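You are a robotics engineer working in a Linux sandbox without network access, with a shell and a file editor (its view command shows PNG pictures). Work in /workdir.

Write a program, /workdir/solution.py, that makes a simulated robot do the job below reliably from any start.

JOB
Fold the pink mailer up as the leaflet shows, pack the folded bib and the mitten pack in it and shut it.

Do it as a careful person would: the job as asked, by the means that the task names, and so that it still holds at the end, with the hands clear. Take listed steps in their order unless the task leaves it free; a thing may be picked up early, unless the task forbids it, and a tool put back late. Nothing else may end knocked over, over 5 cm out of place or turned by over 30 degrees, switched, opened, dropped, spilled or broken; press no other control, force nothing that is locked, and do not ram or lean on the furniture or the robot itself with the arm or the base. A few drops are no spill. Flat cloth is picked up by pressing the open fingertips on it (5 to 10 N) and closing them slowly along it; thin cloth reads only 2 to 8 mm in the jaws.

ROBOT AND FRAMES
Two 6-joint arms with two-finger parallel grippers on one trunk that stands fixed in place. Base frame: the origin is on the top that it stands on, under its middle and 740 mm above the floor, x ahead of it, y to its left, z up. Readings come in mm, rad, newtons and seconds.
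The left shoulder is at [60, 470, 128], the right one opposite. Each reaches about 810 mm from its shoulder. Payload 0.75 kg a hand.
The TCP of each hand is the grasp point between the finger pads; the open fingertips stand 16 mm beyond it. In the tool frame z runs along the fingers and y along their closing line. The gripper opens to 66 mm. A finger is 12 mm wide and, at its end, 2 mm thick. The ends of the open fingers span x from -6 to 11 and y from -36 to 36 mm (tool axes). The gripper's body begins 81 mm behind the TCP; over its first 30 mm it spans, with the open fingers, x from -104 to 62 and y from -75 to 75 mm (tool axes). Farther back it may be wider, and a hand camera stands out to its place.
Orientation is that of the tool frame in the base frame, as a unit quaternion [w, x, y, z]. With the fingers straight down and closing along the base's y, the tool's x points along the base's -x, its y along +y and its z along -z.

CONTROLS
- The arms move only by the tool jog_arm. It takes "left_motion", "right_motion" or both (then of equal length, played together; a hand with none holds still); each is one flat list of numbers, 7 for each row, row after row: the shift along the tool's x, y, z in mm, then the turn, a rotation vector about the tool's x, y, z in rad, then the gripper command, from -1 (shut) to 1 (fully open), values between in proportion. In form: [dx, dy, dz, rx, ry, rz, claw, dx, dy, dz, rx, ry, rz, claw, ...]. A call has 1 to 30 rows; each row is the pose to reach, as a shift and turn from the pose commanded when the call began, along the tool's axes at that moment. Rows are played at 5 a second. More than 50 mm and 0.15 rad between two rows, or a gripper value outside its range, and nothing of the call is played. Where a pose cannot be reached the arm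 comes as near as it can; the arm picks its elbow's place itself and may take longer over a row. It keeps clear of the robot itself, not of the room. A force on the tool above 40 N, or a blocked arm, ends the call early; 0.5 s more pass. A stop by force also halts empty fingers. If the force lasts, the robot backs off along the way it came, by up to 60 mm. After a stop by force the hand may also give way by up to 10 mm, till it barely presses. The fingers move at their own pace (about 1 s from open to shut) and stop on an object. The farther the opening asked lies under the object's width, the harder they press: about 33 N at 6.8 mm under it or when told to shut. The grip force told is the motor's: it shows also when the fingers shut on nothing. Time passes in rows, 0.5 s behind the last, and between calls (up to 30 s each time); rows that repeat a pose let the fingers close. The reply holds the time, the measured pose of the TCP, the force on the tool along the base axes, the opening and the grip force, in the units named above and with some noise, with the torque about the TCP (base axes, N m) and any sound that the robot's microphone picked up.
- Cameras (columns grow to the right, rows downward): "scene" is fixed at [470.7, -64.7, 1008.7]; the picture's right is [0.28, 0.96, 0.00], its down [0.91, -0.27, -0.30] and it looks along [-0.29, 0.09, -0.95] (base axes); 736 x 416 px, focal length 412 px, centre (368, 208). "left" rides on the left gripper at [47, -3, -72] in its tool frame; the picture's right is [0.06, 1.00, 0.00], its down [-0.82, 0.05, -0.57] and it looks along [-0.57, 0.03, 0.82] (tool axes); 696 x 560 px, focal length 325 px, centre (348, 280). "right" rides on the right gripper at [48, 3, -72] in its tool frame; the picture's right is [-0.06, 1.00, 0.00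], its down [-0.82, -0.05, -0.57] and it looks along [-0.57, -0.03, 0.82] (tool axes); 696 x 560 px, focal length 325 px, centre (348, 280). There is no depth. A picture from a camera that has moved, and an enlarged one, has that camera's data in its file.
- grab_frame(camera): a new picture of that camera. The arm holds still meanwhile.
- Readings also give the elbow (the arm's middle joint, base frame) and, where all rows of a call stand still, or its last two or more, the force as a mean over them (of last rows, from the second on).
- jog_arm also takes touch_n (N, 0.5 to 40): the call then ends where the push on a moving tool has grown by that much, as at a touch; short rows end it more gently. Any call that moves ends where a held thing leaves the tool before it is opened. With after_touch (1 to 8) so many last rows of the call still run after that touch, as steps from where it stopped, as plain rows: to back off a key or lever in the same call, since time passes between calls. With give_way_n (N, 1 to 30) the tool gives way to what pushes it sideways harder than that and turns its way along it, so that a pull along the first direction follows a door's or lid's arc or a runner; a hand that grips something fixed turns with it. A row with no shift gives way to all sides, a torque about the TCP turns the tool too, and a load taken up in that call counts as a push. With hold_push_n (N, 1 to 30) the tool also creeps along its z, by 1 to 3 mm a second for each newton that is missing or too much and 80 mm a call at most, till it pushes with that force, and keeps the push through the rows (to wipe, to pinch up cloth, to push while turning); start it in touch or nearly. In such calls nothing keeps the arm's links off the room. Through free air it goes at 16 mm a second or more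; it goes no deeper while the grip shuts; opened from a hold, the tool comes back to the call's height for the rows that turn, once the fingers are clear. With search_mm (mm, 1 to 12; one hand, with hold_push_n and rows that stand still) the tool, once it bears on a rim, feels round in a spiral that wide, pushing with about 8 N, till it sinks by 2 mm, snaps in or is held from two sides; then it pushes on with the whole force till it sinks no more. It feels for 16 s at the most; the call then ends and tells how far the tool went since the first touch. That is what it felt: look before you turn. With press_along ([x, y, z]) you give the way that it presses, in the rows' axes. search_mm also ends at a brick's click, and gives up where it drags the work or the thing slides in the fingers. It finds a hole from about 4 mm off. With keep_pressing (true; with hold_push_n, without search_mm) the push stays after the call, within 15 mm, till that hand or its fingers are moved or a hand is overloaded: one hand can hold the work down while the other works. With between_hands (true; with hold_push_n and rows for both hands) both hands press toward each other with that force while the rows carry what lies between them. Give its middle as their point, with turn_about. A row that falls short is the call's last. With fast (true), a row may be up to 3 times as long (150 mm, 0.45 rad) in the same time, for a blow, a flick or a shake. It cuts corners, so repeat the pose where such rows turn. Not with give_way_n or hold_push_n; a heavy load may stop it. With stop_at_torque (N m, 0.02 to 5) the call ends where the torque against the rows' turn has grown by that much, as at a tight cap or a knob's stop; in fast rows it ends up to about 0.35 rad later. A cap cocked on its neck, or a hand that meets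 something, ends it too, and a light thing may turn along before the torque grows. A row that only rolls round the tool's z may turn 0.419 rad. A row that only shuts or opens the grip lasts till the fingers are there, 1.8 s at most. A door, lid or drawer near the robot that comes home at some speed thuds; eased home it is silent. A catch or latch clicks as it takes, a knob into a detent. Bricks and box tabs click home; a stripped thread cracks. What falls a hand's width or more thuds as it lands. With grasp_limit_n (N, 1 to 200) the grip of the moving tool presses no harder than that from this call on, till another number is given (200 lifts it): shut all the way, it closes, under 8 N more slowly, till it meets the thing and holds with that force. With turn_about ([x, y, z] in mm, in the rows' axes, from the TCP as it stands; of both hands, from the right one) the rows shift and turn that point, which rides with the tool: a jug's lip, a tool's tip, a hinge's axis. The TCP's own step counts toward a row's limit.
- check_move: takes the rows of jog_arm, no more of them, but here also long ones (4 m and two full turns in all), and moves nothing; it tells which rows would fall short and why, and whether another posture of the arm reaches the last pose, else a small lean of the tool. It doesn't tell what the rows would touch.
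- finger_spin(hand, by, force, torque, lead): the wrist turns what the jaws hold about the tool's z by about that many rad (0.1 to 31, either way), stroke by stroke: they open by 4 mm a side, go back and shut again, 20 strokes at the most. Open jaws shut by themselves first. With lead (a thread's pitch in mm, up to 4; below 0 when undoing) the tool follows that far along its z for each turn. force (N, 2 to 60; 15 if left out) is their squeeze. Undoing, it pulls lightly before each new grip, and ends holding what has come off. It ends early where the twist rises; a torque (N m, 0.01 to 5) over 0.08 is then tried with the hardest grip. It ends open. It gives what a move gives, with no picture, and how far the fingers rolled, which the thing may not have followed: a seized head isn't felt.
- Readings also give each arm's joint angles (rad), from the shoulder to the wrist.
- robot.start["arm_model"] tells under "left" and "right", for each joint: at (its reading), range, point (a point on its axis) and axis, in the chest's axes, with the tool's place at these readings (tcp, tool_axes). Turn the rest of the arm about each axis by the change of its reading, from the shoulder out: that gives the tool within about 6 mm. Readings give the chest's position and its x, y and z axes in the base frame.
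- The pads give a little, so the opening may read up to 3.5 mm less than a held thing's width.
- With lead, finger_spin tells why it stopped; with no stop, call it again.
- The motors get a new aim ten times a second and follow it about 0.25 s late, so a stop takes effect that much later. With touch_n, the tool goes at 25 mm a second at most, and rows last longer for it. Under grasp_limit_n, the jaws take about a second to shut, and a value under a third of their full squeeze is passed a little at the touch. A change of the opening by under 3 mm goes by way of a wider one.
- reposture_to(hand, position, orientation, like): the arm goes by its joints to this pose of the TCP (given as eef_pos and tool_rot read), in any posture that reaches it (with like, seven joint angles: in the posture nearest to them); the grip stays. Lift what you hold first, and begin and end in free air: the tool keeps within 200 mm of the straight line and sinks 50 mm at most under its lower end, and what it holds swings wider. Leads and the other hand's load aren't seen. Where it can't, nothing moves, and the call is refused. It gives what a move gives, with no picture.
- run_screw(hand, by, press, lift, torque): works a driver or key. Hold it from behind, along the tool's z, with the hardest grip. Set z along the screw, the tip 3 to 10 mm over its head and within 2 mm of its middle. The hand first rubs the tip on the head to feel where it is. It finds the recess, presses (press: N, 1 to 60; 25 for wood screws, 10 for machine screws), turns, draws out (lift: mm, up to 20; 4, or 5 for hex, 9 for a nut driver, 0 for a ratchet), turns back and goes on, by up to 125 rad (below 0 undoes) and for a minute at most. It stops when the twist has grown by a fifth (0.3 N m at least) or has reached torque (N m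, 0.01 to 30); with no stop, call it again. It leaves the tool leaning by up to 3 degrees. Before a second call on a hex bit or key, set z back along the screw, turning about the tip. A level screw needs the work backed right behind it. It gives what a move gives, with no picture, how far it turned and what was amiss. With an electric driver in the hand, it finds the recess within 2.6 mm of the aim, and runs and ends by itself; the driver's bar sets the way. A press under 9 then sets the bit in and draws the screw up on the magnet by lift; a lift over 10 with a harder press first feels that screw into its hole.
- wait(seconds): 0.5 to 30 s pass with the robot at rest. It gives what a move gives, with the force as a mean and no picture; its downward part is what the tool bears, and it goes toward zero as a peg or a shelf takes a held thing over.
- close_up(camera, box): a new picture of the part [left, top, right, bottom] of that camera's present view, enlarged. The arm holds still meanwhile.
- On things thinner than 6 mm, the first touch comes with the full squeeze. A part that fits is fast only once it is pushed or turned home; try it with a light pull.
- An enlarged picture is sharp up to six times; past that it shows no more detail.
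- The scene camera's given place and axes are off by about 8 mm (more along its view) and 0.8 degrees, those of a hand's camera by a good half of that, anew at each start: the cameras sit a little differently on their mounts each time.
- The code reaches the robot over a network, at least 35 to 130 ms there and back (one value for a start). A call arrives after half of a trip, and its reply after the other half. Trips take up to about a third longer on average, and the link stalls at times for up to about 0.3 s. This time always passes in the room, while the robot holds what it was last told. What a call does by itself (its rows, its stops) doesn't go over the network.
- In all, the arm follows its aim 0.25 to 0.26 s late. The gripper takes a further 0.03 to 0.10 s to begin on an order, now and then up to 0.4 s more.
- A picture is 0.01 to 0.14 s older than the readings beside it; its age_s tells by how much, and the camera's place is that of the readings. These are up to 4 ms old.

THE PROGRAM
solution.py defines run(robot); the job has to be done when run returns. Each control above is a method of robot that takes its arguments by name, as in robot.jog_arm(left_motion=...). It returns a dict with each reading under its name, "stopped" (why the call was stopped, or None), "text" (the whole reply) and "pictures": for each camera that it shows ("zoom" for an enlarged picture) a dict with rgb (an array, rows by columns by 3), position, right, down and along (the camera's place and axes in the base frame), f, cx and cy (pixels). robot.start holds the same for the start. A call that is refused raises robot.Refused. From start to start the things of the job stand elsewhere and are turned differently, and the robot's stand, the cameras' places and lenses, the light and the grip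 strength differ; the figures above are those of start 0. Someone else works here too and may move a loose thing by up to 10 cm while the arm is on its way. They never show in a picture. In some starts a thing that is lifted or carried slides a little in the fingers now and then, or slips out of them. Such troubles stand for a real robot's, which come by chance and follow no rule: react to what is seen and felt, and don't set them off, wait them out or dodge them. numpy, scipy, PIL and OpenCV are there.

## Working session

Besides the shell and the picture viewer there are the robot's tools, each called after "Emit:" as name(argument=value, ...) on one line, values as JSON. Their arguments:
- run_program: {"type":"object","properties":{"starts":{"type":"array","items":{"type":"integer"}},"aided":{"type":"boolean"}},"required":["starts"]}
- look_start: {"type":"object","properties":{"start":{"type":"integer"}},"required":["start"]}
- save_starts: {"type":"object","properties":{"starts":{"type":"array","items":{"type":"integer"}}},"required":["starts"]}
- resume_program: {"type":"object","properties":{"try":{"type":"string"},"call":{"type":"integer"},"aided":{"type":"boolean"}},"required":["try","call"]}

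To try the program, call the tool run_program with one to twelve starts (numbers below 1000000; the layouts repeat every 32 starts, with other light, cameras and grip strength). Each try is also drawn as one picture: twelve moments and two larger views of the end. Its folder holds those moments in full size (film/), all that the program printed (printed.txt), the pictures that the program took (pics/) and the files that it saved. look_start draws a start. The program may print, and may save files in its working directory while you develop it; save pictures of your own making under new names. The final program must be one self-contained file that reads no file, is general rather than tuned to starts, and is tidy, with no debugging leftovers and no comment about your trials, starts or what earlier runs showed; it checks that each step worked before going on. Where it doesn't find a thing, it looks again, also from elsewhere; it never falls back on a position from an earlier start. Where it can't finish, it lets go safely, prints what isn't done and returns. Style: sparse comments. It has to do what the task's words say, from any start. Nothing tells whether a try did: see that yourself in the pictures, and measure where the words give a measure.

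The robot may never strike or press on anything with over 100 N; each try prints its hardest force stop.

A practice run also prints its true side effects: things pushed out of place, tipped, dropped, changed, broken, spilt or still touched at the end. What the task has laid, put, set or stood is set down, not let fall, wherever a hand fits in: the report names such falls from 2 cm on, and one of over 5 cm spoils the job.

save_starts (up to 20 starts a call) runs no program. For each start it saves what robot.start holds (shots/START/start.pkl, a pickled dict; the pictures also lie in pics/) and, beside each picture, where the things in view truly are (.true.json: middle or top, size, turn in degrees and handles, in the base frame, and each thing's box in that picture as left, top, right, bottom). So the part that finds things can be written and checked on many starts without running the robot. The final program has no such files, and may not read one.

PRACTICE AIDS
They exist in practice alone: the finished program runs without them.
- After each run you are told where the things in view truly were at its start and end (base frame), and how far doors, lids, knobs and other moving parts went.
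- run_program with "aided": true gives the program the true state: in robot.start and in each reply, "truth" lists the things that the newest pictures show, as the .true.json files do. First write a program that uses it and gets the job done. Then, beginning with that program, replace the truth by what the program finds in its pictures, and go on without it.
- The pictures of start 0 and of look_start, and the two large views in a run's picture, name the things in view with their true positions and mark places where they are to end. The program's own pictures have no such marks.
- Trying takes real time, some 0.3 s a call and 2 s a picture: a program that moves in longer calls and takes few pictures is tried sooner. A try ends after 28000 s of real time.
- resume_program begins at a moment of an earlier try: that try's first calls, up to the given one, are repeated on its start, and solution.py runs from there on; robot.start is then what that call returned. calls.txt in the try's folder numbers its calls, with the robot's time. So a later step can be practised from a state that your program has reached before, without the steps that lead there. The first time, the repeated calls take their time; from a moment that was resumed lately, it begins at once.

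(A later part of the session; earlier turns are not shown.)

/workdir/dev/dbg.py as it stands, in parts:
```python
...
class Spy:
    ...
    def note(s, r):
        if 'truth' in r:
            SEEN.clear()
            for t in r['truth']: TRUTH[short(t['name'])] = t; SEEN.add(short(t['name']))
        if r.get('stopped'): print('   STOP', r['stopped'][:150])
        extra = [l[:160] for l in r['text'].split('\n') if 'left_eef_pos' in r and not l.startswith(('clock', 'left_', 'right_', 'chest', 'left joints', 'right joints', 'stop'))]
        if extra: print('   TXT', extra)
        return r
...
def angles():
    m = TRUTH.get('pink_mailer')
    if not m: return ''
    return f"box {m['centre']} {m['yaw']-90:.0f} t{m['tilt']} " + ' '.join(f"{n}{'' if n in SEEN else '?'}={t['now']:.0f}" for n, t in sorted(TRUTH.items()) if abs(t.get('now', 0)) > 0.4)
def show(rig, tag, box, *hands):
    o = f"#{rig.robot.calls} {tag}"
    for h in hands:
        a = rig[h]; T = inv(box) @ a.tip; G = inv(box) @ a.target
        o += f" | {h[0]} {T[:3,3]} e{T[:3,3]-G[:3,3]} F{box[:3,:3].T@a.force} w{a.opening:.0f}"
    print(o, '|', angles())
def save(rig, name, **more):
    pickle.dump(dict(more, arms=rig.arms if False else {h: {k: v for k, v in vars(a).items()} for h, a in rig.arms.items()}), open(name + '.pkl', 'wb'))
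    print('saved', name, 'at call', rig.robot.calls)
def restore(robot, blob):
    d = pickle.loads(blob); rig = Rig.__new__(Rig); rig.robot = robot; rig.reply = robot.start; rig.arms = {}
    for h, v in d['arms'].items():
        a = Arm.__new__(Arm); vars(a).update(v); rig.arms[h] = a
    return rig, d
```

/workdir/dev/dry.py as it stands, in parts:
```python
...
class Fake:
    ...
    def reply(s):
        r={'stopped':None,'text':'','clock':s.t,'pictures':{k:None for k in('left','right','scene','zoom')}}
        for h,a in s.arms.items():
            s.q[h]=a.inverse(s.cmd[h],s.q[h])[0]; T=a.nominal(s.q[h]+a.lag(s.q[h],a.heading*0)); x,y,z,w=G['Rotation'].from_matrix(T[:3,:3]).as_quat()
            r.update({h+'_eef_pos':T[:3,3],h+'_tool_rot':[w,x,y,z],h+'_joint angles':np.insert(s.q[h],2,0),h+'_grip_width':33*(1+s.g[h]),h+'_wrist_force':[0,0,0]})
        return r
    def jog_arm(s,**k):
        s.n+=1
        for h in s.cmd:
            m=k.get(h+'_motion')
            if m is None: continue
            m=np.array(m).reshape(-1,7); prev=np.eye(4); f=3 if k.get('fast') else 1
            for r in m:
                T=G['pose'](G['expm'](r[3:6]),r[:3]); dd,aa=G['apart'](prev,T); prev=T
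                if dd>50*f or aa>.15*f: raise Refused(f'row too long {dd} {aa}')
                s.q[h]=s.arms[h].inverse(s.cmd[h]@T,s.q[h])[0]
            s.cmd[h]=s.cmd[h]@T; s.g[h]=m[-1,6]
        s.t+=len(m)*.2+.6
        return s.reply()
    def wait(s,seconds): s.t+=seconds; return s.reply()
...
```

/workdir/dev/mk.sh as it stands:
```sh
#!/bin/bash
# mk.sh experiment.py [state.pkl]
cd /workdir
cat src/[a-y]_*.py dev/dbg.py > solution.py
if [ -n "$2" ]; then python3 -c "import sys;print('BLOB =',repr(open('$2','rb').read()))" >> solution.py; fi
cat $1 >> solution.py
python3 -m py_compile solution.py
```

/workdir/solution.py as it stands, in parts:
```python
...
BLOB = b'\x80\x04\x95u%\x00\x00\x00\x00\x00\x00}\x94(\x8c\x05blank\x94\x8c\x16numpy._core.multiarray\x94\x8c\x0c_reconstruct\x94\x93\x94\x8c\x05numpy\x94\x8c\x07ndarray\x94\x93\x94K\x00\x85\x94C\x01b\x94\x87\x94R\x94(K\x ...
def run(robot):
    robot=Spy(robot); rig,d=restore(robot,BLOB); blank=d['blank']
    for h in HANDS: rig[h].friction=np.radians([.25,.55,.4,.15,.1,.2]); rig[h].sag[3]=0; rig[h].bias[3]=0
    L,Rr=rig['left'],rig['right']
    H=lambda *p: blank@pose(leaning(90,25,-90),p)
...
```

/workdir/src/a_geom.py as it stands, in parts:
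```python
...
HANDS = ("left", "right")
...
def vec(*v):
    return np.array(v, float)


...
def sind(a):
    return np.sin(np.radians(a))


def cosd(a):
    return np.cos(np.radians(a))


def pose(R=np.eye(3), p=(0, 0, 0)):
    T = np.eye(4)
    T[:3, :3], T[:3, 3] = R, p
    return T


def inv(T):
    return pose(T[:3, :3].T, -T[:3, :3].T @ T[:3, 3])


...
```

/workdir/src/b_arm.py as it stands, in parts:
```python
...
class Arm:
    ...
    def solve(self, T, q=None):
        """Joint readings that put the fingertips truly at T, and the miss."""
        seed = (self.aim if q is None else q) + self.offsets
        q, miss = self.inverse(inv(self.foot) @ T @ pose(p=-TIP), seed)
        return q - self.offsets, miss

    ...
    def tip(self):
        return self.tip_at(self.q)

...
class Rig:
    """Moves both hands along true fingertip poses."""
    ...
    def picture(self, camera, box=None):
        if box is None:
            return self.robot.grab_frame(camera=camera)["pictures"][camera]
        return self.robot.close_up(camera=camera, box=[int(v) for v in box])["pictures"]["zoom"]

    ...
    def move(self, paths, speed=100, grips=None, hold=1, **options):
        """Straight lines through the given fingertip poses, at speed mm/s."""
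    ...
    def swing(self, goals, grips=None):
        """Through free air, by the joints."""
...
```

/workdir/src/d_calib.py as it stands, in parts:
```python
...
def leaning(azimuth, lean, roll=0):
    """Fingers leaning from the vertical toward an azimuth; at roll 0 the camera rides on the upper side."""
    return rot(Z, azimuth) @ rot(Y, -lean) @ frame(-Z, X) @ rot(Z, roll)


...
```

Emit:
resume_program(try="008_start4", call=36, aided=true)

```text
start 4: the program ran to its end; ended at 128 s after 20 calls; force stops 1, the hardest at 41 N; side effects: gift box is still touched; picture: runs/010_start4/film.png
truly, at the start (base frame, mm): pink mailer middle [192.0, -13.0, 2.0], turned 92.0 degrees; folded bib middle [209.0, -343.0, 9.0], turned 83.0 degrees; pink mailer inside top [188.0, -13.0, 3.0], turned 92.0 degrees; mitten pack middle [263.0, 398.0, 9.0], turned 37.0 degrees; pink mailer left front ear middle [280.0, -119.0, 2.0], turned to -0.0 degrees (shut 90.0, open 0.0); pink mailer front wall middle [277.0, -10.0, 2.0], turned to 0.0 degrees (shut 90.0, open 0.0); pink mailer left outer wall middle [197.0, -133.0, 2.0], turned to -0.0 degrees (shut 90.0, open 0.0); pink mailer left wall top middle [198.0, -168.0, 2.0], turned to 0.0 degrees (shut 90.0, open 0.0); pink mailer left inner wall middle [199.0, -202.0, 2.0], turned to 0.0 degrees (shut 90.0, open 0.0); pink mailer right front ear middle [272.0, 99.0, 2.0], turned to -0.0 degrees (shut 90.0, open 0.0); pink mailer right wall top middle [186.0, 141.0, 2.0], turned to 0.0 degrees (shut 90.0, open 0.0); pink mailer right outer wall middle [188.0, 107.0, 2.0], turned to -0.0 degrees (shut 90.0, open 0.0); pink mailer right inner wall middle [185.0, 176.0, 2.0], turned to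 0.0 degrees (shut 90.0, open 0.0); pink mailer left back ear middle [112.0, -125.0, 2.0], turned to 0.0 degrees (shut 90.0, open 0.0); pink mailer back wall middle [107.0, -17.0, 2.0], turned to -0.0 degrees (shut 90.0, open 0.0); pink mailer right back ear middle [104.0, 92.0, 2.0], turned to 0.0 degrees (shut 90.0, open 0.0)
truly, at the end (base frame, mm): pink mailer middle [193.0, -17.0, 2.0], turned 92.0 degrees; folded bib middle [209.0, -343.0, 9.0], turned 83.0 degrees; pink mailer inside top [189.0, -17.0, 3.0], turned 92.0 degrees; mitten pack middle [263.0, 398.0, 9.0], turned 37.0 degrees; pink mailer front wall middle [278.0, -14.0, 2.0], turned to 0.1 degrees (shut 90.0, open 0.0); pink mailer back wall middle [107.0, -20.0, 2.0], turned to -0.0 degrees (shut 90.0, open 0.0); pink mailer left outer wall middle [197.0, -137.0, 2.0], turned to 0.0 degrees (shut 90.0, open 0.0); pink mailer right inner wall middle [185.0, 172.0, 2.0], turned to 0.0 degrees (shut 90.0, open 0.0); pink mailer left front ear middle [281.0, -122.0, 2.0], turned to 0.0 degrees (shut 90.0, open 0.0); pink mailer left back ear middle [113.0, -129.0, 2.0], turned to 0.0 degrees (shut 90.0, open 0.0); pink mailer left wall top middle [199.0, -172.0, 2.0], turned to -0.0 degrees (shut 90.0, open 0.0); pink mailer right wall top middle [186.0, 138.0, 2.0], turned to 0.0 degrees (shut 90.0, open 0.0); pink mailer right outer wall middle [188.0, 103.0, 2.0], turned to 0.2 degrees (shut 90.0, open 0.0); pink mailer right front ear middle [272.0, 95.0, 2.0], turned to 0.0 degrees (shut 90.0, open 0.0); pink mailer right back ear middle [104.0, 89.0, 2.0], turned to 0.0 degrees (shut 90.0, open 0.0); pink mailer left inner wall middle [200.0, -206.0, 2.0], turned to -0.0 degrees (shut 90.0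, open 0.0)
truly, parts that move: pink mailer left front ear turns from 90 (shut) to 0 (open) degrees: -0 at the start, -0 to -0 on the way, 0 at the end; pink mailer front wall turns from 90 (shut) to 0 (open) degrees: 0 at the start, 0 to 0.1 on the way, 0.1 at the end; pink mailer left outer wall turns from 90 (shut) to 0 (open) degrees: -0 at the start, -0 to 0.1 on the way, 0 at the end; pink mailer left wall top turns from 90 (shut) to 0 (open) degrees: 0 at the start, 0 to 0 on the way, -0 at the end; pink mailer left inner wall turns from 90 (shut) to 0 (open) degrees: 0 at the start, 0 to 0 on the way, -0 at the end; pink mailer right front ear turns from 90 (shut) to 0 (open) degrees: -0 at the start, -0 to -0 on the way, 0 at the end; pink mailer right wall top turns from 90 (shut) to 0 (open) degrees: 0 at the start, 0 to 0 on the way, 0 at the end; pink mailer right outer wall turns from 90 (shut) to 0 (open) degrees: -0 at the start, -0 to 0.2 on the way, 0.2 at the end
#3 down | r [  1.5 -15.6   2.5] e[1.5 4.5 8.5] F[-0.8 -3.1 10.4] w0 | box [193.0, -11.0, 2.0] 2 t0 
down [  0.9 229.2   0.5] [-0.8  3.2  7.9] box [193.0, -11.0, 2.0] 2 t0 
222 [  3.2 221.8   0.4] [-1.6 10.   7.4] box [193.0, -11.0, 2.0] 2 t0 
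219 [  3.2 221.6   0.1] [-3.6 20.8 17.3] box [193.0, -11.0, 2.0] 2 t0 
   STOP stopped in row 2 (left hand): the force on the tool passed its limit at 41 N (the readings are from after the stop); the commanded pose is now the mea
217 [  3.8 220.3   0.6] [ 0.7 -0.7  1.5] box [193.0, -12.0, 2.0] 2 t0 
215 [  4.2 217.3   0.3] [-1.3 15.9 15.9] box [193.0, -15.0, 2.0] 2 t0 
(215, 4) [ -0.4 215.7   2.6] [ 0.3  1.6 -4.2] box [193.0, -17.0, 2.0] 2 t0 
(215, 10) [ -1.4 216.2   8.7] [-0.1  0.2 -4.1] box [193.0, -17.0, 2.0] 2 t0 
(214, 20) [ -0.5 216.1  18.4] [ 0.5  0.8 -3.7] box [193.0, -17.0, 2.0] 2 t0 
(211, 30) [ -0.5 213.2  28.1] [ 1.4  0.7 -3.5] box [193.0, -17.0, 2.0] 2 t0 
(207, 40) [ -0.6 208.8  37.8] [ 0.5  0.3 -3.8] box [193.0, -17.0, 2.0] 2 t0 
(195, 60) [ -0.4 197.1  58.2] [ 2.   1.4 -2.9] box [193.0, -17.0, 2.0] 2 t0 
(180, 75) [  0.5 182.1  72.6] [-0.5  1.4 -3. ] box [193.0, -17.0, 2.0] 2 t0 
back [ -0.4 240.2  74.9] [ 2.1 -2.8 -1. ] box [193.0, -17.0, 2.0] 2 t0 
wait [ -0.4 240.2  74.9] [ 2.1 -2.8 -1. ] box [193.0, -17.0, 2.0] 2 t0 
wait [ -0.4 240.2  74.9] [ 2.1 -2.8 -1. ] box [193.0, -17.0, 2.0] 2 t0
```

```bash
cd /workdir; sed -i 's/^            m=k.get(h+._motion.)$/            mm=k.get(h+"_motion")/; s/^            if m is None: continue/            if mm is None: continue/; s/m=np.array(m).reshape/m=np.array(mm).reshape/' dev/dry.py
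sed -i "s/if 'left_eef_pos' in r and not l/if l and 'left_eef_pos' in r and not l/" dev/dbg.py
cat >> dev/dbg.py <<'E'
import atexit
LOG = []
_play = Rig.play
def _logged(s, tracks, *a, **k):
    r = _play(s, tracks, *a, **k)
    LOG.append(dict(call=s.robot.calls, moved=list(tracks), reply={k: v for k, v in s.reply.items() if k not in ('pictures', 'text')},
                    **{h: dict(q=x.q, aim=x.aim, command=x.command, heading=x.heading.copy(), n=len(tracks.get(h, [])), last=[t[0] for t in tracks.get(h, [])[-3:]]) for h, x in s.arms.items()}))
    return r
Rig.play = _logged
def dump_log(): pickle.dump(LOG, open('log.pkl', 'wb'))
E
cat > dev/e5.py <<'E'
def run(robot):
    robot=Spy(robot); rig,d=restore(robot,BLOB); blank=d['blank']
    for h in HANDS: rig[h].friction=np.radians([.25,.55,.4,.15,.1,.2]); rig[h].sag[3]=0; rig[h].bias[3]=0
    L,Rr=rig['left'],rig['right']
    H=lambda *p: blank@pose(leaning(90,25,-90),p)
    Rl=leaning(-90,55,90); low=-34*np.sign(Rl[2,1])
    T=lambda *p: blank@pose(Rl,vec(*p)-Rl@vec(0,low,0))
    rig.swing({'right':Rr.solve(H(0,-20,40))[0],'left':L.solve(T(0,232,40))[0]},grips={'right':-1})
    rig.move({'right':[H(0,-20,8)],'left':[T(0,232,8)]},speed=50)
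    rig.move({'right':[H(0,-20,0)],'left':[T(0,232,0)]},speed=15); 
    def sh(tag):
        print(tag,(inv(blank)@L.tip@vec(0,low,0,1))[:3],blank[:3,:3].T@L.force,angles())
    show(rig,'down',blank,'right'); sh('down')
    rig.move({'left':[T(0,220,0.5)]},speed=15); sh('touch')
    for y,z in((217,3),(214,7),(211,12),(208,20),(205,30),(200,40),(188,60),(175,75)):
        rig.move({'left':[T(0,y,z)]},speed=15); sh((y,z))
        if z in(12,40): rig.picture('left')
    rig.move({'left':[T(0,240,75)]},speed=40); sh('back'); rig.picture('left')
    for i in range(2): robot.wait(seconds=2); sh('wait')
    dump_log()
E
dev/mk.sh dev/e5.py runs/008_start4/cal.pkl; python3 dev/dry.py
```

```text
dry ok 13 moves 29 s
```

Emit:
resume_program(try="008_start4", call=36, aided=true)

```text
start 4: the program ran to its end; ended at 124 s after 18 calls; force stops 0; side effects: gift box is still touched; picture: runs/011_start4/film.png
truly, at the start (base frame, mm): pink mailer middle [192.0, -13.0, 2.0], turned 92.0 degrees; folded bib middle [209.0, -343.0, 9.0], turned 83.0 degrees; pink mailer inside top [188.0, -13.0, 3.0], turned 92.0 degrees; mitten pack middle [263.0, 398.0, 9.0], turned 37.0 degrees; pink mailer left front ear middle [280.0, -119.0, 2.0], turned to -0.0 degrees (shut 90.0, open 0.0); pink mailer front wall middle [277.0, -10.0, 2.0], turned to 0.0 degrees (shut 90.0, open 0.0); pink mailer left outer wall middle [197.0, -133.0, 2.0], turned to -0.0 degrees (shut 90.0, open 0.0); pink mailer left wall top middle [198.0, -168.0, 2.0], turned to 0.0 degrees (shut 90.0, open 0.0); pink mailer left inner wall middle [199.0, -202.0, 2.0], turned to 0.0 degrees (shut 90.0, open 0.0); pink mailer right front ear middle [272.0, 99.0, 2.0], turned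 to -0.0 degrees (shut 90.0, open 0.0); pink mailer right wall top middle [186.0, 141.0, 2.0], turned to 0.0 degrees (shut 90.0, open 0.0); pink mailer right outer wall middle [188.0, 107.0, 2.0], turned to -0.0 degrees (shut 90.0, open 0.0); pink mailer right inner wall middle [185.0, 176.0, 2.0], turned to 0.0 degrees (shut 90.0, open 0.0); pink mailer left back ear middle [112.0, -125.0, 2.0], turned to 0.0 degrees (shut 90.0, open 0.0); pink mailer back wall middle [107.0, -17.0, 2.0], turned to -0.0 degrees (shut 90.0, open 0.0); pink mailer right back ear middle [104.0, 92.0, 2.0], turned to 0.0 degrees (shut 90.0, open 0.0)
truly, at the end (base frame, mm): pink mailer middle [193.0, -19.0, 2.0], turned 92.0 degrees; folded bib middle [209.0, -343.0, 9.0], turned 83.0 degrees; pink mailer inside top [189.0, -19.0, 3.0], turned 92.0 degrees; mitten pack middle [263.0, 398.0, 9.0], turned 37.0 degrees; pink mailer front wall middle [278.0, -16.0, 2.0], turned to 0.0 degrees (shut 90.0, open 0.0); pink mailer back wall middle [107.0, -22.0, 2.0], turned to 0.0 degrees (shut 90.0, open 0.0); pink mailer left outer wall middle [197.0, -139.0, 2.0], turned to 0.0 degrees (shut 90.0, open 0.0); pink mailer right inner wall middle [186.0, 169.0, 8.0], turned to 0.8 degrees (shut 90.0, open 0.0); pink mailer left front ear middle [280.0, -125.0, 2.0], turned to 0.0 degrees (shut 90.0, open 0.0); pink mailer left back ear middle [112.0, -131.0, 2.0], turned to 0.0 degrees (shut 90.0, open 0.0); pink mailer left wall top middle [198.0, -174.0, 2.0], turned to -0.0 degrees (shut 90.0, open 0.0); pink mailer right wall top middle [187.0, 136.0, 2.0], turned to 8.9 degrees (shut 90.0, open 0.0); pink mailer right outer wall middle [188.0, 101.0, 2.0], turned to 0.0 degrees (shut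 90.0, open 0.0); pink mailer right front ear middle [273.0, 92.0, 2.0], turned to -0.0 degrees (shut 90.0, open 0.0); pink mailer right back ear middle [105.0, 87.0, 2.0], turned to 0.0 degrees (shut 90.0, open 0.0); pink mailer left inner wall middle [199.0, -208.0, 2.0], turned to -0.0 degrees (shut 90.0, open 0.0)
truly, parts that move: pink mailer left front ear turns from 90 (shut) to 0 (open) degrees: -0 at the start, -0 to -0 on the way, 0 at the end; pink mailer front wall turns from 90 (shut) to 0 (open) degrees: 0 at the start, 0 to 0 on the way, 0 at the end; pink mailer left outer wall turns from 90 (shut) to 0 (open) degrees: -0 at the start, -0 to -0 on the way, 0 at the end; pink mailer left wall top turns from 90 (shut) to 0 (open) degrees: 0 at the start, 0 to 0 on the way, -0 at the end; pink mailer left inner wall turns from 90 (shut) to 0 (open) degrees: 0 at the start, 0 to 0 on the way, -0 at the end; pink mailer right front ear turns from 90 (shut) to 0 (open) degrees: -0 at the start, -0 to -0 on the way, -0 at the end; pink mailer right wall top turns from 90 (shut) to 0 (open) degrees: 0 at the start, 0 to 26.8 on the way, 8.9 at the end; pink mailer right outer wall turns from 90 (shut) to 0 (open) degrees: -0 at the start, -0 to 7.2 on the way, 0 at the end
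#3 down | r [  0.1 -17.3   2.7] e[0.1 2.7 2.7] F[ 0.2 -0.1  3.6] w0 | box [192.0, -13.0, 2.0] 2 t0 
down [  2.1 229.9   1.4] [0.3 0.5 3.3] box [192.0, -13.0, 2.0] 2 t0 
touch [  0.9 219.3   1.3] [-1.9  3.7  2.5] box [192.0, -13.0, 2.0] 2 t0 
(217, 3) [  1.1 219.2   1.5] [ 2.   5.8 -2.8] box [192.0, -13.0, 2.0] 2 t0 
(214, 7) [  1.2 218.8   3. ] [ 0.5  8.1 -4.8] box [192.0, -13.0, 2.0] 2 t0 Router=0 Rtop=0
(211, 12) [  1.6 217.4   6.6] [-0.4  9.3 -4.7] box [192.0, -15.0, 2.0] 2 t0 Rinner=2 Router=0 Rtop=2
(208, 20) [  2.2 212.2  16.9] [ 0.6  7.4 -4.2] box [193.0, -18.0, 2.0] 2 t0 Rinner=6 Router=1 Rtop=6
(205, 30) [  2.4 208.9  27.2] [-0.   6.9 -4.1] box [193.0, -19.0, 2.0] 2 t0 Rinner=9 Router=3 Rtop=9
(200, 40) [  2.2 203.4  37.5] [-0.6  6.8 -1.8] box [193.0, -19.0, 2.0] 2 t0 Rinner=15 Router=2 Rtop=15
(188, 60) [  2.5 189.9  59.1] [ 1.8  4.5 -0.9] box [193.0, -19.0, 2.0] 2 t0 Rinner=15 Router=7 Rtop=27
(175, 75) [  0.8 175.5  75.2] [ 1.1  0.7 -2.8] box [193.0, -19.0, 2.0] 2 t0 Rinner=1 Rtop=9
back [ -0.5 238.   76.2] [ 2.8 -4.4 -1. ] box [193.0, -19.0, 2.0] 2 t0 Rinner=1 Rtop=9
wait [ -0.5 238.   76.2] [ 2.8 -4.4 -1. ] box [193.0, -19.0, 2.0] 2 t0 Rinner=1 Rtop=9
wait [ -0.5 238.   76.2] [ 2.8 -4.4 -1. ] box [193.0, -19.0, 2.0] 2 t0 Rinner=1 Rtop=9
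```

```bash
cd /workdir; tail -3 runs/011_start4/calls.txt; cat > dev/e6.py <<'E'
def run(robot):
    robot=Spy(robot); rig,d=restore(robot,BLOB); blank=d['blank']
    for h in HANDS: rig[h].friction=np.radians([.25,.55,.4,.15,.1,.2]); rig[h].sag[3]=0; rig[h].bias[3]=0
    L,Rr=rig['left'],rig['right']
    H=lambda *p: blank@pose(leaning(90,35,-90),p)
    Rl=leaning(-150,35,90)
    T=lambda *p: blank@pose(Rl,p)
    A=lambda a,r: T(54+r*cosd(a),55,1.5+r*sind(a))
    rig.swing({'right':Rr.solve(H(-20,-50,40))[0],'left':L.solve(T(130,55,40))[0]},grips={'right':-1,'left':-1})
    rig.move({'right':[H(-20,-50,8)],'left':[T(130,55,8)]},speed=50)
    rig.move({'right':[H(-20,-50,0)],'left':[T(130,55,0)]},speed=15); 
    sh=lambda tag: show(rig,tag,blank,'left')
    show(rig,'down',blank,'right','left'); rig.picture('right')
    rig.move({'left':[T(118,55,1)]},speed=15); sh('touch')
    for a,r in((2,62),(6,60),(12,59),(20,59),(30,59),(45,60)):
        rig.move({'left':[A(a,r)]},speed=15); sh((a,r))
    rig.picture('right')
    rig.move({'left':[A(45,80),T(135,55,4)]},speed=60); sh('back')
    rig.move({'left':[T(100,55,4)]},speed=40); sh('under')
    for top in(60,90,110,130):
        rig.move({'left':[A(a,45) for a in range(top-40,top+1,10)]},speed=50); sh(top)
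        if top in(90,130): rig.picture('right')
        rig.move({'left':[A(a,47) for a in range(top,top-61,-10) if a>=10]},speed=50); sh('rel')
    rig.picture('right')
    for i in range(2): robot.wait(seconds=4); sh('wait')
    dump_log(); save(rig,'end',blank=blank)
E
dev/mk.sh dev/e6.py runs/008_start4/cal.pkl; python3 dev/dry.py
```

```text
52 118.8 s grab_frame
53 121.4 s wait
54 124.0 s wait
dry ok 20 moves 47 s
```

Emit:
resume_program(try="008_start4", call=36, aided=true)

```text
start 4: the program ran to its end; ended at 143 s after 27 calls; force stops 0; side effects: gift box is still touched; picture: runs/012_start4/film.png
truly, at the start (base frame, mm): pink mailer middle [192.0, -13.0, 2.0], turned 92.0 degrees; folded bib middle [209.0, -343.0, 9.0], turned 83.0 degrees; pink mailer inside top [188.0, -13.0, 3.0], turned 92.0 degrees; mitten pack middle [263.0, 398.0, 9.0], turned 37.0 degrees; pink mailer left front ear middle [280.0, -119.0, 2.0], turned to -0.0 degrees (shut 90.0, open 0.0); pink mailer front wall middle [277.0, -10.0, 2.0], turned to 0.0 degrees (shut 90.0, open 0.0); pink mailer left outer wall middle [197.0, -133.0, 2.0], turned to -0.0 degrees (shut 90.0, open 0.0); pink mailer left wall top middle [198.0, -168.0, 2.0], turned to 0.0 degrees (shut 90.0, open 0.0); pink mailer left inner wall middle [199.0, -202.0, 2.0], turned to 0.0 degrees (shut 90.0, open 0.0); pink mailer right front ear middle [272.0, 99.0, 2.0], turned to -0.0 degrees (shut 90.0, open 0.0); pink mailer right wall top middle [186.0, 141.0, 2.0], turned to 0.0 degrees (shut 90.0, open 0.0); pink mailer right outer wall middle [188.0, 107.0, 2.0], turned to -0.0 degrees (shut 90.0, open 0.0); pink mailer right inner wall middle [185.0, 176.0,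 2.0], turned to 0.0 degrees (shut 90.0, open 0.0); pink mailer left back ear middle [112.0, -125.0, 2.0], turned to 0.0 degrees (shut 90.0, open 0.0); pink mailer back wall middle [107.0, -17.0, 2.0], turned to -0.0 degrees (shut 90.0, open 0.0); pink mailer right back ear middle [104.0, 92.0, 2.0], turned to 0.0 degrees (shut 90.0, open 0.0)
truly, at the end (base frame, mm): pink mailer middle [183.0, -11.0, 2.0], turned 98.0 degrees; folded bib middle [209.0, -343.0, 9.0], turned 83.0 degrees; pink mailer inside top [179.0, -12.0, 3.0], turned 98.0 degrees; mitten pack middle [263.0, 398.0, 9.0], turned 37.0 degrees; pink mailer left outer wall middle [200.0, -130.0, 2.0], turned to 0.0 degrees (shut 90.0, open 0.0); pink mailer front wall middle [267.0, 1.0, 2.0], turned to 0.3 degrees (shut 90.0, open 0.0); pink mailer right front ear middle [250.0, 108.0, 2.0], turned to -0.0 degrees (shut 90.0, open 0.0); pink mailer left back ear middle [115.0, -131.0, 2.0], turned to 0.0 degrees (shut 90.0, open 0.0); pink mailer back wall middle [98.0, -24.0, 2.0], turned to 0.0 degrees (shut 90.0, open 0.0); pink mailer left front ear middle [282.0, -107.0, 2.0], turned to 0.0 degrees (shut 90.0, open 0.0); pink mailer left inner wall middle [210.0, -199.0, 2.0], turned to -0.0 degrees (shut 90.0, open 0.0); pink mailer right outer wall middle [166.0, 107.0, 2.0], turned to 0.0 degrees (shut 90.0, open 0.0); pink mailer right wall top middle [161.0, 142.0, 2.0], turned to 0.0 degrees (shut 90.0, open 0.0); pink mailer left lid wing middle [29.0, -135.0, 2.0], turned to 0.0 degrees (shut 90.0, open 0.0); pink mailer lid middle [15.0, -36.0, 2.0], turned to -0.0 degrees (shut 90.0, open 0.0); pink mailer right back ear middle [84.0, 84.0, 2.0], turned to 0.0 degrees (shut 90.0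, open 0.0)
truly, parts that move: pink mailer left front ear turns from 90 (shut) to 0 (open) degrees: -0 at the start, -0 to -0 on the way, 0 at the end; pink mailer front wall turns from 90 (shut) to 0 (open) degrees: 0 at the start, 0 to 0.3 on the way, 0.3 at the end; pink mailer left outer wall turns from 90 (shut) to 0 (open) degrees: -0 at the start, -0 to -0 on the way, 0 at the end; pink mailer left wall top turns from 90 (shut) to 0 (open) degrees: 0 at the start, 0 to 0 on the way, 0 at the end; pink mailer left inner wall turns from 90 (shut) to 0 (open) degrees: 0 at the start, 0 to 0 on the way, -0 at the end; pink mailer right front ear turns from 90 (shut) to 0 (open) degrees: -0 at the start, -0 to -0 on the way, -0 at the end; pink mailer right wall top turns from 90 (shut) to 0 (open) degrees: 0 at the start, 0 to 0 on the way, 0 at the end; pink mailer right outer wall turns from 90 (shut) to 0 (open) degrees: -0 at the start, -0 to -0 on the way, 0 at the end
#3 down | r [-17.5 -48.    3.1] e[2.5 2.  3.1] F[0.9 0.7 3. ] w0 | l [131.6  52.6   2.5] e[ 1.6 -2.4  2.5] F[1.2 0.1 2.5] w0 | box [192.0, -13.0, 2.0] 2 t0 
#5 touch | l [125.5  56.2   0.2] e[ 7.5  1.2 -0.8] F[ 7.2 -3.7  0.7] w0 | box [192.0, -13.0, 2.0] 2 t0 
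#6 (2, 62) | l [121.   55.4   0.3] e[ 5.   0.4 -3.3] F[ 7.8 -4.8 -2.4] w0 | box [192.0, -13.0, 2.0] 2 t0 
#7 (6, 60) | l [118.1  56.    2.7] e[ 4.5  1.  -5.1] F[ 5.6 -4.7 -2.1] w0 | box [191.0, -13.0, 2.0] 3 t0 
#8 (12, 59) | l [113.3  54.3   8.4] e[ 1.6 -0.7 -5.4] F[ 5.  -5.9 -2.6] w0 | box [191.0, -13.0, 2.0] 3 t0 
#9 (20, 59) | l [111.1  54.6  16.5] e[ 1.7 -0.4 -5.1] F[ 5.1 -5.7 -2.8] w0 | box [191.0, -13.0, 2.0] 3 t0 
#10 (30, 59) | l [107.7  54.5  26.4] e[ 2.6 -0.5 -4.6] F[ 5.1 -6.1 -1.7] w0 | box [191.0, -13.0, 2.0] 3 t0 
#11 (45, 60) | l [97.8 54.4 39. ] e[ 1.4 -0.6 -4.9] F[ 5.4 -5.8 -2.5] w0 | box [191.0, -13.0, 2.0] 3 t0 
#13 back | l [133.5  53.9   4.9] e[-1.5 -1.1  0.9] F[-4.   4.4  0.8] w0 | box [191.0, -13.0, 2.0] 3 t0 
#14 under | l [107.   57.3   0.3] e[ 7.   2.3 -3.7] F[ 6.7 -4.9 -2.1] w0 | box [183.0, -12.0, 2.0] 8 t0 
#15 60 | l [77.6 54.4 36.1] e[ 1.1 -0.6 -4.3] F[ 4.7 -5.6 -2.8] w0 | box [183.0, -11.0, 2.0] 8 t0 
#16 rel | l [98.9 54.  10.1] e[-1.4 -1.   0.5] F[-4.2  4.3  1.4] w0 | box [183.0, -11.0, 2.0] 8 t0 
#17 90 | l [55.7 54.4 43.3] e[ 1.7 -0.6 -3.2] F[ 3.6 -5.  -2.6] w0 | box [183.0, -11.0, 2.0] 8 t0 
#19 rel | l [94.  54.4 25. ] e[-0.7 -0.6  0. ] F[-4.2  4.4  2.5] w0 | box [183.0, -11.0, 2.0] 8 t0 
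#20 110 | l [39.2 54.8 40.2] e[ 0.6 -0.2 -3.6] F[ 3.6 -6.  -2.1] w0 | box [183.0, -11.0, 2.0] 8 t0 
#21 rel | l [83.4 54.5 38.3] e[-0.8 -0.5  0.8] F[-5.1  4.7  1.1] w0 | box [183.0, -11.0, 2.0] 8 t0 
#22 130 | l [26.5 54.3 33. ] e[ 1.5 -0.7 -3. ] F[ 4.  -5.5 -2.1] w0 | box [183.0, -11.0, 2.0] 8 t0 
#24 rel | l [69.7 55.2 45.3] e[-0.4  0.2 -0.4] F[-4.4  4.5 -0.3] w0 | box [183.0, -11.0, 2.0] 8 t0 
#26 wait | l [69.7 55.2 45.3] e[-0.4  0.2 -0.4] F[-4.4  4.5 -0.3] w0 | box [183.0, -11.0, 2.0] 8 t0 
#27 wait | l [69.7 55.2 45.3] e[-0.4  0.2 -0.4] F[-4.4  4.5 -0.3] w0 | box [183.0, -11.0, 2.0] 8 t0 
saved end at call 27
```

```bash
cd /workdir; ls; ls src dev runs; cat src/a_geom.py src/b_arm.py
```

```text
__pycache__
dev
pics
runs
shots
solution.py
src
start0
dev:
c1.py
c2.py
c3.py
c4.py
dbg.py
dry.py
e1.py
e2.py
e3.py
e4.py
e5.py
e6.py
lib.py
mk.sh
mont.py
o2.py
ortho.py
res_007_start2.pkl
res_007_start6.pkl
vis.py

runs:
003_start6
004_start10
005_start9
006_start4
007_start2
007_start6
008_start4
009_start4
010_start4
011_start4
012_start4

src:
a_geom.py
b_arm.py
c_vision.py
d_calib.py
import cv2
import numpy as np
from scipy.optimize import least_squares
from scipy.spatial.transform import Rotation

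X, Y, Z = np.eye(3)
HANDS = ("left", "right")
SIDE = {"left": 1, "right": -1}


class Failed(Exception):
    pass


def vec(*v):
    return np.array(v, float)


def unit(v):
    v = np.asarray(v, float)
    return v / np.linalg.norm(v)


def expm(w):
    return cv2.Rodrigues(np.asarray(w, float).reshape(3, 1))[0]


def logm(R):
    w = 0.5 * vec(R[2, 1] - R[1, 2], R[0, 2] - R[2, 0], R[1, 0] - R[0, 1])
    s, c = np.linalg.norm(w), (np.trace(R) - 1) / 2
    if c < -0.9:
        return Rotation.from_matrix(R).as_rotvec()
    return w * (np.arctan2(s, c) / s) if s > 1e-9 else w


def rot(axis, degrees):
    return expm(unit(axis) * np.radians(degrees))


def sind(a):
    return np.sin(np.radians(a))


def cosd(a):
    return np.cos(np.radians(a))


def pose(R=np.eye(3), p=(0, 0, 0)):
    T = np.eye(4)
    T[:3, :3], T[:3, 3] = R, p
    return T


def inv(T):
    return pose(T[:3, :3].T, -T[:3, :3].T @ T[:3, 3])


def apply(T, P):
    return np.asarray(P, float) @ T[:3, :3].T + T[:3, 3]


def twist(x):
    """Pose from a shift (mm) and a turn (degrees)."""
    return pose(expm(np.radians(x[3:6])), x[:3])


def flat(x, y, yaw):
    return pose(rot(Z, yaw), (x, y, 0))


def yaw_of(T):
    return np.degrees(np.arctan2(T[1, 0], T[0, 0]))


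def frame(z, x):
    z, x = unit(z), np.asarray(x, float)
    x = unit(x - z * (x @ z))
    return np.c_[x, np.cross(z, x), z]


def orthonormal(M):
    u, _, v = np.linalg.svd(M)
    return u @ v


def blend(A, B, t):
    R = A[:3, :3] @ expm(t * logm(A[:3, :3].T @ B[:3, :3]))
    return pose(R, A[:3, 3] + t * (B[:3, 3] - A[:3, 3]))


def apart(A, B):
    return np.linalg.norm(A[:3, 3] - B[:3, 3]), np.linalg.norm(logm(A[:3, :3].T @ B[:3, :3]))


# ---------------------------------------------------------------- arms

TIP = vec(2.5, 0, 17.0)  # middle of the fingertips in the tool frame
TURNING = [0, 1, 3, 4, 5, 6]


class Arm:
    """Kinematics of one arm, with its calibration and its lag behind the command."""

    def __init__(self, hand, start):
        model, chest = start["arm_model"][hand], np.array(start["chest position"])
        self.hand, self.side = hand, SIDE[hand]
        self.zero = np.array(model["at"])[TURNING]
        self.limits = np.array(model["range"])[TURNING]
        self.points = np.array(model["point"])[TURNING] + chest
        self.axes = np.array([unit(model["axis"][i]) for i in TURNING])
        self.home = pose(orthonormal(np.array(model["tool_axes"]).T), model["tcp"] + chest)
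        self.set_errors(np.zeros(17))
        self.sag = np.radians([0, 0.03, 0.03, 0.3, 0.3, 0])
        self.friction = np.radians([0.25, 0.5, 0.38, 0.1, 0.1, 0.28])
        self.bias, self.heading, self.lags = np.zeros(6), np.zeros(6), []
        self.read(start)
        self.command, self.aim, self.grip = self.reading, self.q, 1.0

    def set_errors(self, x):
        """Foot pose (6), joint offsets (5) and camera mount (6)."""
        foot = pose(p=self.points[0])
        self.errors = x
        self.foot = foot @ twist(x[:6]) @ inv(foot)
        self.offsets = np.radians(np.r_[0, x[6:11]])
        self.mount = twist(x[11:17])

    def chain(self, q):
        R, t, points, axes = np.eye(3), np.zeros(3), [], []
        for point, axis, angle in zip(self.points, self.axes, q - self.zero):
            points.append(R @ point + t)
            axes.append(R @ axis)
            R = R @ expm(axis * angle)
            t = points[-1] - R @ point
        return pose(R, t) @ self.home, np.array(points), np.array(axes)

    def nominal(self, q):
        return self.chain(q)[0]

    def inverse(self, T, q):
        weight = vec(1, 1, 1, 200, 200, 200)
        for _ in range(50):
            now, points, axes = self.chain(q)
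            e = np.r_[T[:3, 3] - now[:3, 3], logm(T[:3, :3] @ now[:3, :3].T)] * weight
            if np.linalg.norm(e) < 0.03:
                break
            J = np.c_[np.cross(axes, now[:3, 3] - points), axes].T * weight[:, None]
            d = np.linalg.solve(J.T @ J + 30 * np.eye(6), J.T @ e)
            q = np.clip(q + d * min(1, 0.3 / abs(d).max()), *self.limits.T)
        return q, np.linalg.norm(e)

    def tip_at(self, q):
        return self.foot @ self.nominal(q + self.offsets) @ pose(p=TIP)

    def solve(self, T, q=None):
        """Joint readings that put the fingertips truly at T, and the miss."""
        seed = (self.aim if q is None else q) + self.offsets
        q, miss = self.inverse(inv(self.foot) @ T @ pose(p=-TIP), seed)
        return q - self.offsets, miss

    def correction(self, q):
        return self.foot @ self.nominal(q + self.offsets) @ inv(self.nominal(q))

    @property
    def tip(self):
        return self.tip_at(self.q)

    @property
    def target(self):
        return self.tip_at(self.aim)

    def read(self, reply):
        w, x, y, z = reply[self.hand + "_tool_rot"]
        self.reading = pose(Rotation.from_quat([x, y, z, w]).as_matrix(), reply[self.hand + "_eef_pos"])
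        self.q = self.inverse(self.reading, np.array(reply[self.hand + "_joint angles"])[TURNING])[0]
        self.opening = reply[self.hand + "_grip_width"]
        self.force = np.array(reply[self.hand + "_wrist_force"])

    def gravity(self, q):
        T, points, axes = self.chain(q)
        masses = [(1, (points[1] + points[2]) / 2, 1.4), (2, (points[2] + points[4]) / 2, 1.0),
                  (3, points[4], 0.45), (5, T[:3, 3] - 115 * T[:3, 2], 1.0)]
        torque = np.zeros(6)
        for last, centre, mass in masses:
            lever = (centre - points[:last + 1]) * mass * 9.81e-3
            torque[:last + 1] += axes[:last + 1, 1] * lever[:, 0] - axes[:last + 1, 0] * lever[:, 1]
        return torque

    def lag(self, q, heading):
        return self.sag * self.gravity(q) - self.friction * heading + self.bias

    def lag_now(self):
        return self.q - self.inverse(self.command, self.q)[0]

    def learn_lag(self):
        """Fit sag and friction to the lags seen after moves through free air."""
        self.lags.append((self.gravity(self.q), self.heading.copy(), self.lag_now()))
        torque, heading, lag = map(np.array, zip(*self.lags[-40:]))
        for j in range(6):
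            use = abs(heading[:, j]) > 0.99
            A = np.r_[np.c_[torque[use, j], -heading[use, j], np.ones(use.sum())], np.diag([0.3, 0.5, 1.0])]
            b = np.r_[lag[use, j], 0.3 * self.sag[j], 0.5 * self.friction[j], 0]
            self.sag[j], self.friction[j], self.bias[j] = np.linalg.lstsq(A, b, rcond=None)[0]

    def row(self, q, grip):
        """Take q as the next aim and give the commanded pose that leads there."""
        self.heading = np.clip(self.heading + (q - self.aim) / np.radians(0.08), -1, 1)
        self.aim, self.grip = q, grip
        return self.nominal(np.clip(q - self.lag(q, self.heading), *self.limits.T))


class Rig:
    """Moves both hands along true fingertip poses."""

    def __init__(self, robot):
        self.robot = robot
        self.arms = {hand: Arm(hand, robot.start) for hand in HANDS}
        self.reply = robot.start

    def __getitem__(self, hand):
        return self.arms[hand]

    def take(self, reply):
        self.reply = reply
        for arm in self.arms.values():
            arm.read(reply)

    def picture(self, camera, box=None):
        if box is None:
            return self.robot.grab_frame(camera=camera)["pictures"][camera]
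        return self.robot.close_up(camera=camera, box=[int(v) for v in box])["pictures"]["zoom"]

    def play(self, tracks, hold=1, **options):
        """Run lists of (joints, grip); tells whether they ran to their end."""
        count = max(map(len, tracks.values())) + hold
        for first in range(0, count, 30):
            motions, last = {}, {}
            for hand, track in tracks.items():
                arm, rows = self[hand], []
                for i in range(first, min(count, first + 30)):
                    q, grip = track[min(i, len(track) - 1)]
                    last[hand] = arm.row(q, grip)
                    step = inv(arm.command) @ last[hand]
                    rows += [*step[:3, 3], *logm(step[:3, :3]), grip]
                motions[hand + "_motion"] = [float(v) for v in rows]
            self.take(self.robot.jog_arm(**motions, **options))
            for hand in tracks:
                self[hand].command = last[hand]
            if self.reply["stopped"]:
                for hand in tracks:
                    arm = self[hand]
                    arm.command, arm.aim, arm.heading = arm.reading, arm.q, np.zeros(6)
                return False
        return True

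    def move(self, paths, speed=100, grips=None, hold=1, **options):
        """Straight lines through the given fingertip poses, at speed mm/s."""
        tracks = {hand: [] for hand in paths}
        now = {hand: (self[hand].target, self[hand].aim) for hand in paths}
        turn = min(0.11, 0.02 + speed / 900)
        for i in range(max(map(len, paths.values()))):
            goal = {hand: path[min(i, len(path) - 1)] for hand, path in paths.items()}
            gaps = [apart(now[hand][0], goal[hand]) for hand in paths]
            count = int(max(max(d / (speed / 5), a / turn) for d, a in gaps) + 0.99) or 1
            for hand in paths:
                T, q = now[hand]
                for k in range(1, count + 1):
                    q, miss = self[hand].solve(blend(T, goal[hand], k / count), q)
                    if miss > 3:
                        raise Failed(f"the {hand} hand cannot reach {np.round(goal[hand][:3, 3])}")
                    tracks[hand].append((q, (grips or {}).get(hand, self[hand].grip)))
                now[hand] = goal[hand], q
        return self.play(tracks, hold, **options)

    def swing(self, goals, grips=None):
        """Through free air, by the joints."""
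        count = 1
        for hand, q in goals.items():
            arm = self[hand]
            way = [arm.nominal(arm.aim + (q - arm.aim) * t) for t in np.linspace(0, 1, 9)]
            for A, B in zip(way, way[1:]):
                d, a = apart(A, B)
                count = max(count, int(8 * max(d / 36, a / 0.115)) + 1)
        shares = np.r_[np.arange(1, count) / count, 1 - 0.3 / count, 1]
        done = self.play({hand: [(self[hand].aim + (q - self[hand].aim) * t, (grips or {}).get(hand, self[hand].grip))
                                 for t in shares] for hand, q in goals.items()}, hold=2)
        if not done:
            raise Failed("an arm was stopped on its way")
        for hand in goals:
            self[hand].learn_lag()

    def settle(self, *hands, within=0.6, tries=3):
        """In free air, take out what is left between aim and place."""
        for _ in range(tries):
            off = [hand for hand in hands if apart(self[hand].tip, self[hand].target)[0] > within]
            if not off:
                return
            for hand in off:
                arm = self[hand]
                arm.bias += (arm.lag_now() - arm.lag(arm.q, arm.heading)) * abs(arm.heading) * 0.8
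                error = arm.aim - arm.q
                arm.heading = np.where(abs(error) > np.radians(0.06), np.sign(error), arm.heading * 0.5)
            self.play({hand: [(self[hand].aim, self[hand].grip)] for hand in off})
```

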